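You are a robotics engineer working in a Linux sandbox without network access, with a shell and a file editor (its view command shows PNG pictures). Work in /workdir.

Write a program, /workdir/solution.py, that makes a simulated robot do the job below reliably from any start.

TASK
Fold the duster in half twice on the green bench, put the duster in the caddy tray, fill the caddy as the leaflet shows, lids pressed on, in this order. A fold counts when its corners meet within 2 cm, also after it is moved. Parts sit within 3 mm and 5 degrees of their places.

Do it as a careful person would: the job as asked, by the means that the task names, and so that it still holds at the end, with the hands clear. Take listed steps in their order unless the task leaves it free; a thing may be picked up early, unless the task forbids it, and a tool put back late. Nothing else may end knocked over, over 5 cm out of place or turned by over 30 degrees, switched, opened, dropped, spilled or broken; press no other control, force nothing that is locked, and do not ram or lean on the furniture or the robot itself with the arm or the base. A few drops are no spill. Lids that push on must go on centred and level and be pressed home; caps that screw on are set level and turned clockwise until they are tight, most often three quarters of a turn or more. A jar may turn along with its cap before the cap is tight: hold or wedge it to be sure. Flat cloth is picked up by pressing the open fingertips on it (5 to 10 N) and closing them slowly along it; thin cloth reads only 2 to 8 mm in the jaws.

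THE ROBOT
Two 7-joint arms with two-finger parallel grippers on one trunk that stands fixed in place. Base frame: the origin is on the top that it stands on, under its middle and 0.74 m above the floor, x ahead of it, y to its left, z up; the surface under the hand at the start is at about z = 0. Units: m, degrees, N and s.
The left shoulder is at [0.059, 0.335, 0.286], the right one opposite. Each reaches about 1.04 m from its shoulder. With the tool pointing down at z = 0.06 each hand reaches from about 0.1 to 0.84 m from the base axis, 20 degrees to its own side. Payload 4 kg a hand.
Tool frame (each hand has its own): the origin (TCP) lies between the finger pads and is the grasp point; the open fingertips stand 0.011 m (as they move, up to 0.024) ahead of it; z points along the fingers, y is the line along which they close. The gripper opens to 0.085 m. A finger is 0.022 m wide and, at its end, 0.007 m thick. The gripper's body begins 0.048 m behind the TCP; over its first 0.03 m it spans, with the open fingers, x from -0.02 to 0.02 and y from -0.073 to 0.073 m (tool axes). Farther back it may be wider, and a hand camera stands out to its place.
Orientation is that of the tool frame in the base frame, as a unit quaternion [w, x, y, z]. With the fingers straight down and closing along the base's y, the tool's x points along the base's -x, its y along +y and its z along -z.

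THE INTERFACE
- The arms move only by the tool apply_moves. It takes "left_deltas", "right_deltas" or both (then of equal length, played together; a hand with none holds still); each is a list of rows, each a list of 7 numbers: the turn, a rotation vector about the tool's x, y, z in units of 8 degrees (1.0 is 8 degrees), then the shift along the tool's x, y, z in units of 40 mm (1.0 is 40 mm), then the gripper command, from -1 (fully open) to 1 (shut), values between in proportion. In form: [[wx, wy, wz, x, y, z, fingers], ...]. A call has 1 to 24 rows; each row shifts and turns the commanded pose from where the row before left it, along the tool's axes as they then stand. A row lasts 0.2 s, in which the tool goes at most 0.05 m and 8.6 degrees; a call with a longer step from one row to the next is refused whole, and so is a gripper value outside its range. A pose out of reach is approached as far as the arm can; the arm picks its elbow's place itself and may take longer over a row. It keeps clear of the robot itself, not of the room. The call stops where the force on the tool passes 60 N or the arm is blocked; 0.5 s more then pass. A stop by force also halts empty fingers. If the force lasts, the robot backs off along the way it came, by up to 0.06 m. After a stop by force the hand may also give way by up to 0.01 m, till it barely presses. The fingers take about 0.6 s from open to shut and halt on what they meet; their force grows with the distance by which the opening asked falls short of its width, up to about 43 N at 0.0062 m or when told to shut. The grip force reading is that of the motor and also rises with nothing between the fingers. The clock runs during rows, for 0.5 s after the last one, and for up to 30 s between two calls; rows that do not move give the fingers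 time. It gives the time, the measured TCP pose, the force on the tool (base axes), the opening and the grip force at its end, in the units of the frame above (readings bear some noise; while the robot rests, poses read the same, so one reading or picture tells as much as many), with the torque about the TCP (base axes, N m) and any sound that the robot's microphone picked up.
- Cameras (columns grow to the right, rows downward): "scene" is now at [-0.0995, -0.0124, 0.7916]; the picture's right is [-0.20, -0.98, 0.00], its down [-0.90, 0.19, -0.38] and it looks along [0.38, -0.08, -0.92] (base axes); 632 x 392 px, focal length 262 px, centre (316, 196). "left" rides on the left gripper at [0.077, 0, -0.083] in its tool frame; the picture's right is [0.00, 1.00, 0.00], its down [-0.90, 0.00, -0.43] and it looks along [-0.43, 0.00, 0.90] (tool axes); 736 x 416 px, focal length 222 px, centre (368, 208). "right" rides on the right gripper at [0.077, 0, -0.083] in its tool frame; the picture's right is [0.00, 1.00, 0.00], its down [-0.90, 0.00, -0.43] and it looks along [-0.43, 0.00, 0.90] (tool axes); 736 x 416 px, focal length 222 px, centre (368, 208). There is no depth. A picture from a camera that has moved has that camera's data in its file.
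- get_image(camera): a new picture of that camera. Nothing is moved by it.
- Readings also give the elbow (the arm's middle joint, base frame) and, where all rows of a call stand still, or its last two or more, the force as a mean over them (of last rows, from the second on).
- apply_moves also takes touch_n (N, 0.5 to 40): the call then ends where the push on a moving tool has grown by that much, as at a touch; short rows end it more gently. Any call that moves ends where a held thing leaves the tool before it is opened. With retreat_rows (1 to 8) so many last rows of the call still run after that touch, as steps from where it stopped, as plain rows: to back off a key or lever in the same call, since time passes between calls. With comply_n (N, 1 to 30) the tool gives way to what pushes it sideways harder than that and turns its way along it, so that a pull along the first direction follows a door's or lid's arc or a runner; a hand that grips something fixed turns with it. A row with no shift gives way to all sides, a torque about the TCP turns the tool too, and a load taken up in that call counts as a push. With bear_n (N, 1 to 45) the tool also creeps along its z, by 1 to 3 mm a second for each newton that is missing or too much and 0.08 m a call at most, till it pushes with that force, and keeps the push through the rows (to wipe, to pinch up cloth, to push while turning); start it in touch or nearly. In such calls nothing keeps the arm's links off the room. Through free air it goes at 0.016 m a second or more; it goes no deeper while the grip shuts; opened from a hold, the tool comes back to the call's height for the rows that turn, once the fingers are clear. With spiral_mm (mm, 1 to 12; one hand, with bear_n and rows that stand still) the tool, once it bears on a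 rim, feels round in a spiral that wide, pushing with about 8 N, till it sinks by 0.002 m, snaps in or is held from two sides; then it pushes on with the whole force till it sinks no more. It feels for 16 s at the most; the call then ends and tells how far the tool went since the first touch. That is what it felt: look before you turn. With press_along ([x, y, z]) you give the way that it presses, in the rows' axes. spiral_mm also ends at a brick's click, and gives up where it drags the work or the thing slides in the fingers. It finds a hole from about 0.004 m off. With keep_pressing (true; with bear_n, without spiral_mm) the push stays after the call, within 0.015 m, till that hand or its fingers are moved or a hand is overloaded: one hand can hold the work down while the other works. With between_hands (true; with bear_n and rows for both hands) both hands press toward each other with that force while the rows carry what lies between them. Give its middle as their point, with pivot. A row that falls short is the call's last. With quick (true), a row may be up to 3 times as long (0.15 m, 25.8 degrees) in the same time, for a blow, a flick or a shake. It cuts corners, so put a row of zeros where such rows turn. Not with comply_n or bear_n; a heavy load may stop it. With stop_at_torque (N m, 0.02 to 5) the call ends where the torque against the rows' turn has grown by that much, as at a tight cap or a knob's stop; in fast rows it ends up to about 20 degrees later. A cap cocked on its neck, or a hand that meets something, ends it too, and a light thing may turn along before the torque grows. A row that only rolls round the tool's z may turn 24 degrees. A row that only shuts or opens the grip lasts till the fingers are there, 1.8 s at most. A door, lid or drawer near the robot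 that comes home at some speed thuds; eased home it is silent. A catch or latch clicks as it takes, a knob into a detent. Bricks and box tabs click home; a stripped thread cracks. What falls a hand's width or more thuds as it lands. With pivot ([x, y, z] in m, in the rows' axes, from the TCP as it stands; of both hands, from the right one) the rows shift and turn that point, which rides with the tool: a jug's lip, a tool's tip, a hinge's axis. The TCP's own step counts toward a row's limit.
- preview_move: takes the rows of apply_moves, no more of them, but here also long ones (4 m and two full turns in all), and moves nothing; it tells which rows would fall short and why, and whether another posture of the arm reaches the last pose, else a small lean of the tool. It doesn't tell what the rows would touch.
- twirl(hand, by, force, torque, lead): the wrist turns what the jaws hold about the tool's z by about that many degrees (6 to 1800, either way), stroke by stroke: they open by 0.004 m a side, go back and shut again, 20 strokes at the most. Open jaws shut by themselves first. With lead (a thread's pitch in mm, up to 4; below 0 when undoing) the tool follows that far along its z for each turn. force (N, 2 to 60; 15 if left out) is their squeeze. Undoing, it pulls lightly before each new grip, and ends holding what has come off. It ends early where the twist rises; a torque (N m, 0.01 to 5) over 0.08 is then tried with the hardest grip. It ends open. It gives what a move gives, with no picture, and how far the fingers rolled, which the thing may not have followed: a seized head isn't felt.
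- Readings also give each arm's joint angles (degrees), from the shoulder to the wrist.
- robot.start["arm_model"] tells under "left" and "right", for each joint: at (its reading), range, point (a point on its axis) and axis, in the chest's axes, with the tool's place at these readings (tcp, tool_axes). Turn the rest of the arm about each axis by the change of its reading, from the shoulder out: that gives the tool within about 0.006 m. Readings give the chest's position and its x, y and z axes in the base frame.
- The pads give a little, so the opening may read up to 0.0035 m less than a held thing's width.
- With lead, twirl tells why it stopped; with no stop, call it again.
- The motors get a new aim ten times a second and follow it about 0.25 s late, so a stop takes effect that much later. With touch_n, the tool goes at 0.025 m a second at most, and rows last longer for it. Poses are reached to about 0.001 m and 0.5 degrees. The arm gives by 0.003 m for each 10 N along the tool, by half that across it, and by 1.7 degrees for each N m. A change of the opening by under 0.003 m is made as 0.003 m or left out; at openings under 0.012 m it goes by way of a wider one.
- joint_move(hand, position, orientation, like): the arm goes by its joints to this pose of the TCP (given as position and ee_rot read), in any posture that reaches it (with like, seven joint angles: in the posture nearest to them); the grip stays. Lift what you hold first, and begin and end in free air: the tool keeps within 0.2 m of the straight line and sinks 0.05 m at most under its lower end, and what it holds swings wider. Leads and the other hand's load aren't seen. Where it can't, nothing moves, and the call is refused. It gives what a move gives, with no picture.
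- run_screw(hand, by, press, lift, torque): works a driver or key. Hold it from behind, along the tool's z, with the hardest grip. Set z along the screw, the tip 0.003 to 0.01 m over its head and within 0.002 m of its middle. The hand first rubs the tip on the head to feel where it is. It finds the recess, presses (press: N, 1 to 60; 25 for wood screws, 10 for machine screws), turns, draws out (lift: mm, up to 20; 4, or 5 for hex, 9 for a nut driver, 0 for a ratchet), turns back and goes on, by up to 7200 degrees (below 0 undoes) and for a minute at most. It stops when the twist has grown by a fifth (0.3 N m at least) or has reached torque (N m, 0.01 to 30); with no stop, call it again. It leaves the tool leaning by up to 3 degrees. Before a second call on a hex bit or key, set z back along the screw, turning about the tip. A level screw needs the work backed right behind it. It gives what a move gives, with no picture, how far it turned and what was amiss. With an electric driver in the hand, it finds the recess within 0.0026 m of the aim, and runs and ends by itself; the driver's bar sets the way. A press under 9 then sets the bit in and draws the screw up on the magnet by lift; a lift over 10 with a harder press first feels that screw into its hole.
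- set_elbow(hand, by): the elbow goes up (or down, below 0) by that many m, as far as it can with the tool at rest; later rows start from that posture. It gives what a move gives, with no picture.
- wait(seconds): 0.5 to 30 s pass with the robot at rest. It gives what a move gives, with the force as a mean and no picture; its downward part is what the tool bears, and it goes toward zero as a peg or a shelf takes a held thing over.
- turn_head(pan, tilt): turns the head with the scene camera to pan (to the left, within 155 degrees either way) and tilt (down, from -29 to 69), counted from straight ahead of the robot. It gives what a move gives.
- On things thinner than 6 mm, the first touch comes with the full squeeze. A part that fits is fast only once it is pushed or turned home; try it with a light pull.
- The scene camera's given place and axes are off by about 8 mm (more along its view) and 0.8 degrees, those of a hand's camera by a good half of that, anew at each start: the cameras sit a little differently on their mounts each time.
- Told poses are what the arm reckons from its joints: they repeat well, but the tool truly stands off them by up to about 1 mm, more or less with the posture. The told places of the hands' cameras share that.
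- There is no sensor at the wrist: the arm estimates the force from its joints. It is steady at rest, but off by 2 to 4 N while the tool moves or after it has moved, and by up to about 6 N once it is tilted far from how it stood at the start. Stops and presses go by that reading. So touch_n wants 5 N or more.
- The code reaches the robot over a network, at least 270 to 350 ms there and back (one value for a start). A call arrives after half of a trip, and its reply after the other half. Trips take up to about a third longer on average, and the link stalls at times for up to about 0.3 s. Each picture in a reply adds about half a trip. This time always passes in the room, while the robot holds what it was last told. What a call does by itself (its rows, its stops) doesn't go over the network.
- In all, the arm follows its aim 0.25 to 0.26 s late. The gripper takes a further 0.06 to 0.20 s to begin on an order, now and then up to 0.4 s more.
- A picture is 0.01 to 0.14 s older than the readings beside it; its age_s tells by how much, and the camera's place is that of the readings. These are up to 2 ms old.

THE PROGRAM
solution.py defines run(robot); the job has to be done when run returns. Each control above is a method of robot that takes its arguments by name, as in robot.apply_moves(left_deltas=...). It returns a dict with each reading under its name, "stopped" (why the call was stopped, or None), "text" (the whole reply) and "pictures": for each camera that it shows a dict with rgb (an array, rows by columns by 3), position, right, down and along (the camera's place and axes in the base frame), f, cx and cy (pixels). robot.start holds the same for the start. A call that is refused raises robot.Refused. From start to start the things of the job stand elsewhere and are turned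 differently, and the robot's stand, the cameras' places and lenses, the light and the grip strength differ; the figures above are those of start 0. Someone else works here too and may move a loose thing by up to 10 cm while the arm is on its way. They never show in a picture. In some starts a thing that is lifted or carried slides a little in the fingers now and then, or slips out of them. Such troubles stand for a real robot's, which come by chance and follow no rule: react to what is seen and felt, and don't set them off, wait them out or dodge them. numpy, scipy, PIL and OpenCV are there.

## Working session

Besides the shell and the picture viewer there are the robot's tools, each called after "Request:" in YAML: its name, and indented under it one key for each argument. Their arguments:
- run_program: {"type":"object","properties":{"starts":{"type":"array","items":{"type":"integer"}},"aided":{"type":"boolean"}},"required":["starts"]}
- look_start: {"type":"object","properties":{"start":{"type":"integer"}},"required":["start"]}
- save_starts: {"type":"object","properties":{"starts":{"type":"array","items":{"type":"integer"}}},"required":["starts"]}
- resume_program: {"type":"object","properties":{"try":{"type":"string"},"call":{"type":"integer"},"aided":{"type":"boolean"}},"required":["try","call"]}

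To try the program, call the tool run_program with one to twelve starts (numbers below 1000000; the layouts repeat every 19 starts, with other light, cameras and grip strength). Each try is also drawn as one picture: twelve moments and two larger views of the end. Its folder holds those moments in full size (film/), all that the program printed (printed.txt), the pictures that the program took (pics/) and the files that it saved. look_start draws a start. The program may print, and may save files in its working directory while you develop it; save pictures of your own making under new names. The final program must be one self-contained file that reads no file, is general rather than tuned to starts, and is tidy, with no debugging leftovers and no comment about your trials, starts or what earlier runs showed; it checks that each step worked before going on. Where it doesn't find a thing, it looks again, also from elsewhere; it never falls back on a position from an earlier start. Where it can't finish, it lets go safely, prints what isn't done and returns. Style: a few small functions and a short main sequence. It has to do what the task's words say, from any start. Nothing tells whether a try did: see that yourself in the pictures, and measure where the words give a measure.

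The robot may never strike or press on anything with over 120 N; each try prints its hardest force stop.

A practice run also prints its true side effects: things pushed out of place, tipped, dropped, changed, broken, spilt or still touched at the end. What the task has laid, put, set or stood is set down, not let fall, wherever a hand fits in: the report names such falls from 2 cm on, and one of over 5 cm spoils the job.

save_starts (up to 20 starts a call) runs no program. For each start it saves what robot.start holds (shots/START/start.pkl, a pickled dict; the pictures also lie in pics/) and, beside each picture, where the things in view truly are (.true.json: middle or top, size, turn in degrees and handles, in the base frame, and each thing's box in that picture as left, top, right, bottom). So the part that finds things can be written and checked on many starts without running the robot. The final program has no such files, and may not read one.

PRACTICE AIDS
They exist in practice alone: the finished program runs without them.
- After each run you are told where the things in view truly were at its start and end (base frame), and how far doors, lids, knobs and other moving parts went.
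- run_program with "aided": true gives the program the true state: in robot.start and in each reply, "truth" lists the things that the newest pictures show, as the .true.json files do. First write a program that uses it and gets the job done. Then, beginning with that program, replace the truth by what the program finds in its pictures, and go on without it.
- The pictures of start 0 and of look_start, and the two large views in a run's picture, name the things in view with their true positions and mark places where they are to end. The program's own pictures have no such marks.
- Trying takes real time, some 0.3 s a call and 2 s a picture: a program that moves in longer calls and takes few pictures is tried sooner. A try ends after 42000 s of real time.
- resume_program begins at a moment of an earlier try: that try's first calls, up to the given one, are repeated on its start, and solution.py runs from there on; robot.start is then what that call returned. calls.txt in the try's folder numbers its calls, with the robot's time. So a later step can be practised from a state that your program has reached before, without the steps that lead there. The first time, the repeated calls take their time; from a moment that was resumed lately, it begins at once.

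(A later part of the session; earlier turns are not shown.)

Request:
resume_program:
  try: "079_start193"
  call: 175
  aided: true

```text
start 193: the program ran to its end; ended at 385 s after 6 calls; force stops 0; side effects: duster is still touched; picture: runs/085_start193/film.png
truly, at the start (base frame, m): duster middle [0.337, 0.361, 0.019], its own corners [[0.265, 0.293, 0.001], [0.25, 0.381, 0.011], [0.421, 0.374, 0.001], [0.403, 0.288, 0.001]], 23% lying open; green bench top [0.325, -0.135, 0.0], turned 90.0 degrees; caddy tray top [0.365, -0.078, 0.018], turned 90.0 degrees; small oil bottle middle [0.47, -0.489, 0.015], turned 2.0 degrees; small cream bottle middle [0.443, -0.368, 0.053], turned 72.0 degrees; polish tin middle [0.2, -0.01, 0.026], turned -90.0 degrees; polish tin middle [0.171, -0.096, 0.026], turned 12.0 degrees; shine brush middle [0.178, -0.351, 0.028], turned -77.0 degrees; polish knob middle [0.381, -0.396, 0.035], turned -117.0 degrees; polish lid middle [0.2, -0.267, 0.017], turned 90.0 degrees; polish lid middle [0.166, -0.17, 0.017], turned 173.0 degrees; caddy leaflet middle [0.616, -0.127, 0.133], turned -89.0 degrees; care caddy middle [0.365, -0.157, 0.026], turned -90.0 degrees; caddy board middle [0.315, -0.205, 0.006], turned -90.0 degrees
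truly, at the end (base frame, m): duster middle [0.378, 0.284, 0.003], its own corners [[0.236, 0.239, 0.003], [0.412, 0.42, 0.003], [0.414, 0.428, 0.001], [0.241, 0.237, 0.001]], 46% lying open; green bench top [0.325, -0.135, 0.0], turned 90.0 degrees; caddy tray top [0.365, -0.078, 0.018], turned 90.0 degrees; small oil bottle middle [0.47, -0.489, 0.015], turned 2.0 degrees; small cleaner bottle middle [0.212, -0.481, 0.015], turned 0.0 degrees; small cream bottle middle [0.443, -0.368, 0.053], turned 72.0 degrees; polish tin middle [0.2, -0.01, 0.026], turned -90.0 degrees; polish tin middle [0.171, -0.096, 0.026], turned 12.0 degrees; shine brush middle [0.178, -0.351, 0.028], turned -77.0 degrees; polish lid middle [0.2, -0.267, 0.017], turned 90.0 degrees; polish lid middle [0.166, -0.17, 0.017], turned 173.0 degrees; leather coin purse middle [0.355, 0.546, 0.008], turned -4.0 degrees; brown mailer right inner wall middle [0.227, 0.642, 0.002], turned to 0.0 degrees (shut 90.0, open 0.0); brown mailer right wall top middle [0.227, 0.681, 0.002], turned to 0.0 degrees (shut 90.0, open 0.0); caddy leaflet middle [0.616, -0.127, 0.133], turned -89.0 degrees; brown mailer right back ear middle [0.319, 0.736, 0.002], turned to 0.0 degrees (shut 90.0, open 0.0)
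truly, parts that move: brown mailer right inner wall turns from 90 (shut) to 0 (open) degrees: 0 at the start, 0 to 0 on the way, 0 at the end; brown mailer right wall top turns from 90 (shut) to 0 (open) degrees: 0 at the start, 0 to 0 on the way, 0 at the end; brown mailer right back ear turns from 90 (shut) to 0 (open) degrees: 0 at the start, 0 to 0 on the way, 0 at the end; brown mailer right outer wall turns from 90 (shut) to 0 (open) degrees: -0 at the start, -0 to -0 on the way, -0 at the end
```

Request:
resume_program:
  try: "079_start193"
  call: 175
  aided: true

```text
start 193: the program ran to its end; ended at 386 s after 6 calls; force stops 0; side effects: duster is still touched; picture: runs/086_start193/film.png
truly, at the start (base frame, m): duster middle [0.337, 0.361, 0.019], its own corners [[0.265, 0.293, 0.001], [0.25, 0.381, 0.011], [0.421, 0.374, 0.001], [0.403, 0.288, 0.001]], 23% lying open; green bench top [0.325, -0.135, 0.0], turned 90.0 degrees; caddy tray top [0.365, -0.078, 0.018], turned 90.0 degrees; small oil bottle middle [0.47, -0.489, 0.015], turned 2.0 degrees; small cream bottle middle [0.443, -0.368, 0.053], turned 72.0 degrees; polish tin middle [0.2, -0.01, 0.026], turned -90.0 degrees; polish tin middle [0.171, -0.096, 0.026], turned 12.0 degrees; shine brush middle [0.178, -0.351, 0.028], turned -77.0 degrees; polish knob middle [0.381, -0.396, 0.035], turned -117.0 degrees; polish lid middle [0.2, -0.267, 0.017], turned 90.0 degrees; polish lid middle [0.166, -0.17, 0.017], turned 173.0 degrees; caddy leaflet middle [0.616, -0.127, 0.133], turned -89.0 degrees; care caddy middle [0.365, -0.157, 0.026], turned -90.0 degrees; caddy board middle [0.315, -0.205, 0.006], turned -90.0 degrees
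truly, at the end (base frame, m): duster middle [0.378, 0.282, 0.004], its own corners [[0.237, 0.237, 0.003], [0.408, 0.413, 0.003], [0.42, 0.427, 0.001], [0.243, 0.238, 0.001]], 45% lying open; green bench top [0.325, -0.135, 0.0], turned 90.0 degrees; caddy tray top [0.365, -0.078, 0.018], turned 90.0 degrees; small oil bottle middle [0.47, -0.489, 0.015], turned 2.0 degrees; small cleaner bottle middle [0.212, -0.481, 0.015], turned 0.0 degrees; small cream bottle middle [0.443, -0.368, 0.053], turned 72.0 degrees; polish tin middle [0.2, -0.01, 0.026], turned -90.0 degrees; polish tin middle [0.171, -0.096, 0.026], turned 12.0 degrees; shine brush middle [0.178, -0.351, 0.028], turned -77.0 degrees; polish lid middle [0.2, -0.267, 0.017], turned 90.0 degrees; polish lid middle [0.166, -0.17, 0.017], turned 173.0 degrees; leather coin purse middle [0.355, 0.546, 0.008], turned -4.0 degrees; brown mailer right inner wall middle [0.227, 0.642, 0.002], turned to 0.0 degrees (shut 90.0, open 0.0); brown mailer right wall top middle [0.227, 0.681, 0.002], turned to 0.0 degrees (shut 90.0, open 0.0); caddy leaflet middle [0.616, -0.127, 0.133], turned -89.0 degrees; care caddy middle [0.365, -0.157, 0.026], turned -90.0 degrees
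truly, parts that move: brown mailer right inner wall turns from 90 (shut) to 0 (open) degrees: 0 at the start, 0 to 0 on the way, 0 at the end; brown mailer right wall top turns from 90 (shut) to 0 (open) degrees: 0 at the start, 0 to 0 on the way, 0 at the end; brown mailer right back ear turns from 90 (shut) to 0 (open) degrees: 0 at the start, 0 to 0 on the way, 0 at the end; brown mailer right outer wall turns from 90 (shut) to 0 (open) degrees: -0 at the start, -0 to -0 on the way, -0 at the end
```

```bash
cd /workdir; for r in runs/08[3-9]_*; do grep -hE "lifted|ACT|CRASH|Error" $r/log.txt | cut -c9-160; done; python3 - <<'EOF'
import cv2,glob,numpy as np
f=[sorted(glob.glob(r+'/pics/*left.png'))[-1] for r in sorted(glob.glob('/workdir/runs/08?_start193'))]
f=[sorted(glob.glob('/workdir/runs/080_start193/pics/*left.png'))[-2]]+f
ims=[cv2.resize(cv2.imread(x)[150:330,248:488],None,fx=1.6,fy=1.6,interpolation=cv2.INTER_CUBIC) for x in f]
cv2.imwrite('/workdir/v/a.png',np.vstack([np.hstack(ims[:4]),np.hstack(ims[4:8])]))
EOF
```

```text
ACT yaw=15
    # lifted [0.0048, 0.0032] u [-132,120,127,-129] v [25,23,27,20] z [3,3,1,1] tip [-1,-1,14]
ACT yaw=-15
    # lifted [0.0019, 0.0032] u [-131,125,144,-128] v [25,18,15,19] z [3,2,1,1] tip [-1,0,12]
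ACT i=-8
    # lifted [0.0058, 0.0032] u [-134,118,125,-133] v [23,26,31,17] z [3,3,1,1] tip [0,8,14]
ACT i=10
    # lifted [0.0035, 0.0032] u [-135,110,129,-130] v [21,24,26,17] z [3,3,1,1] tip [-1,-11,13]
```

View /workdir/v/a.png

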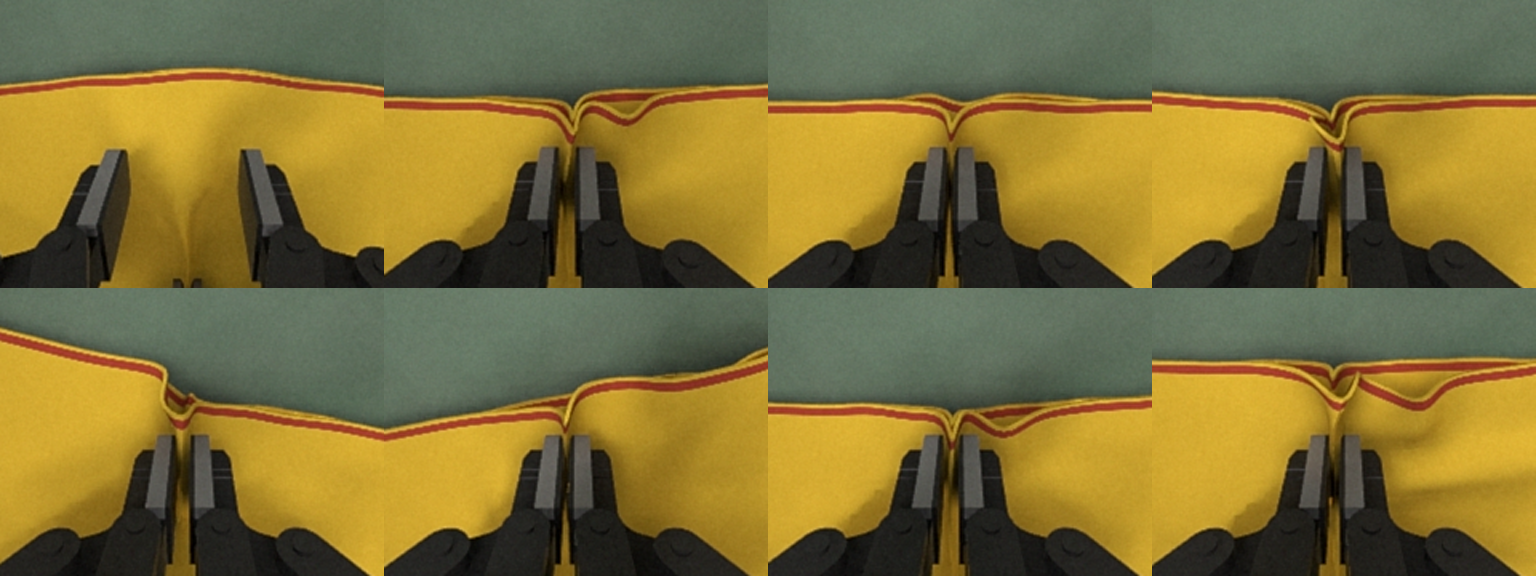

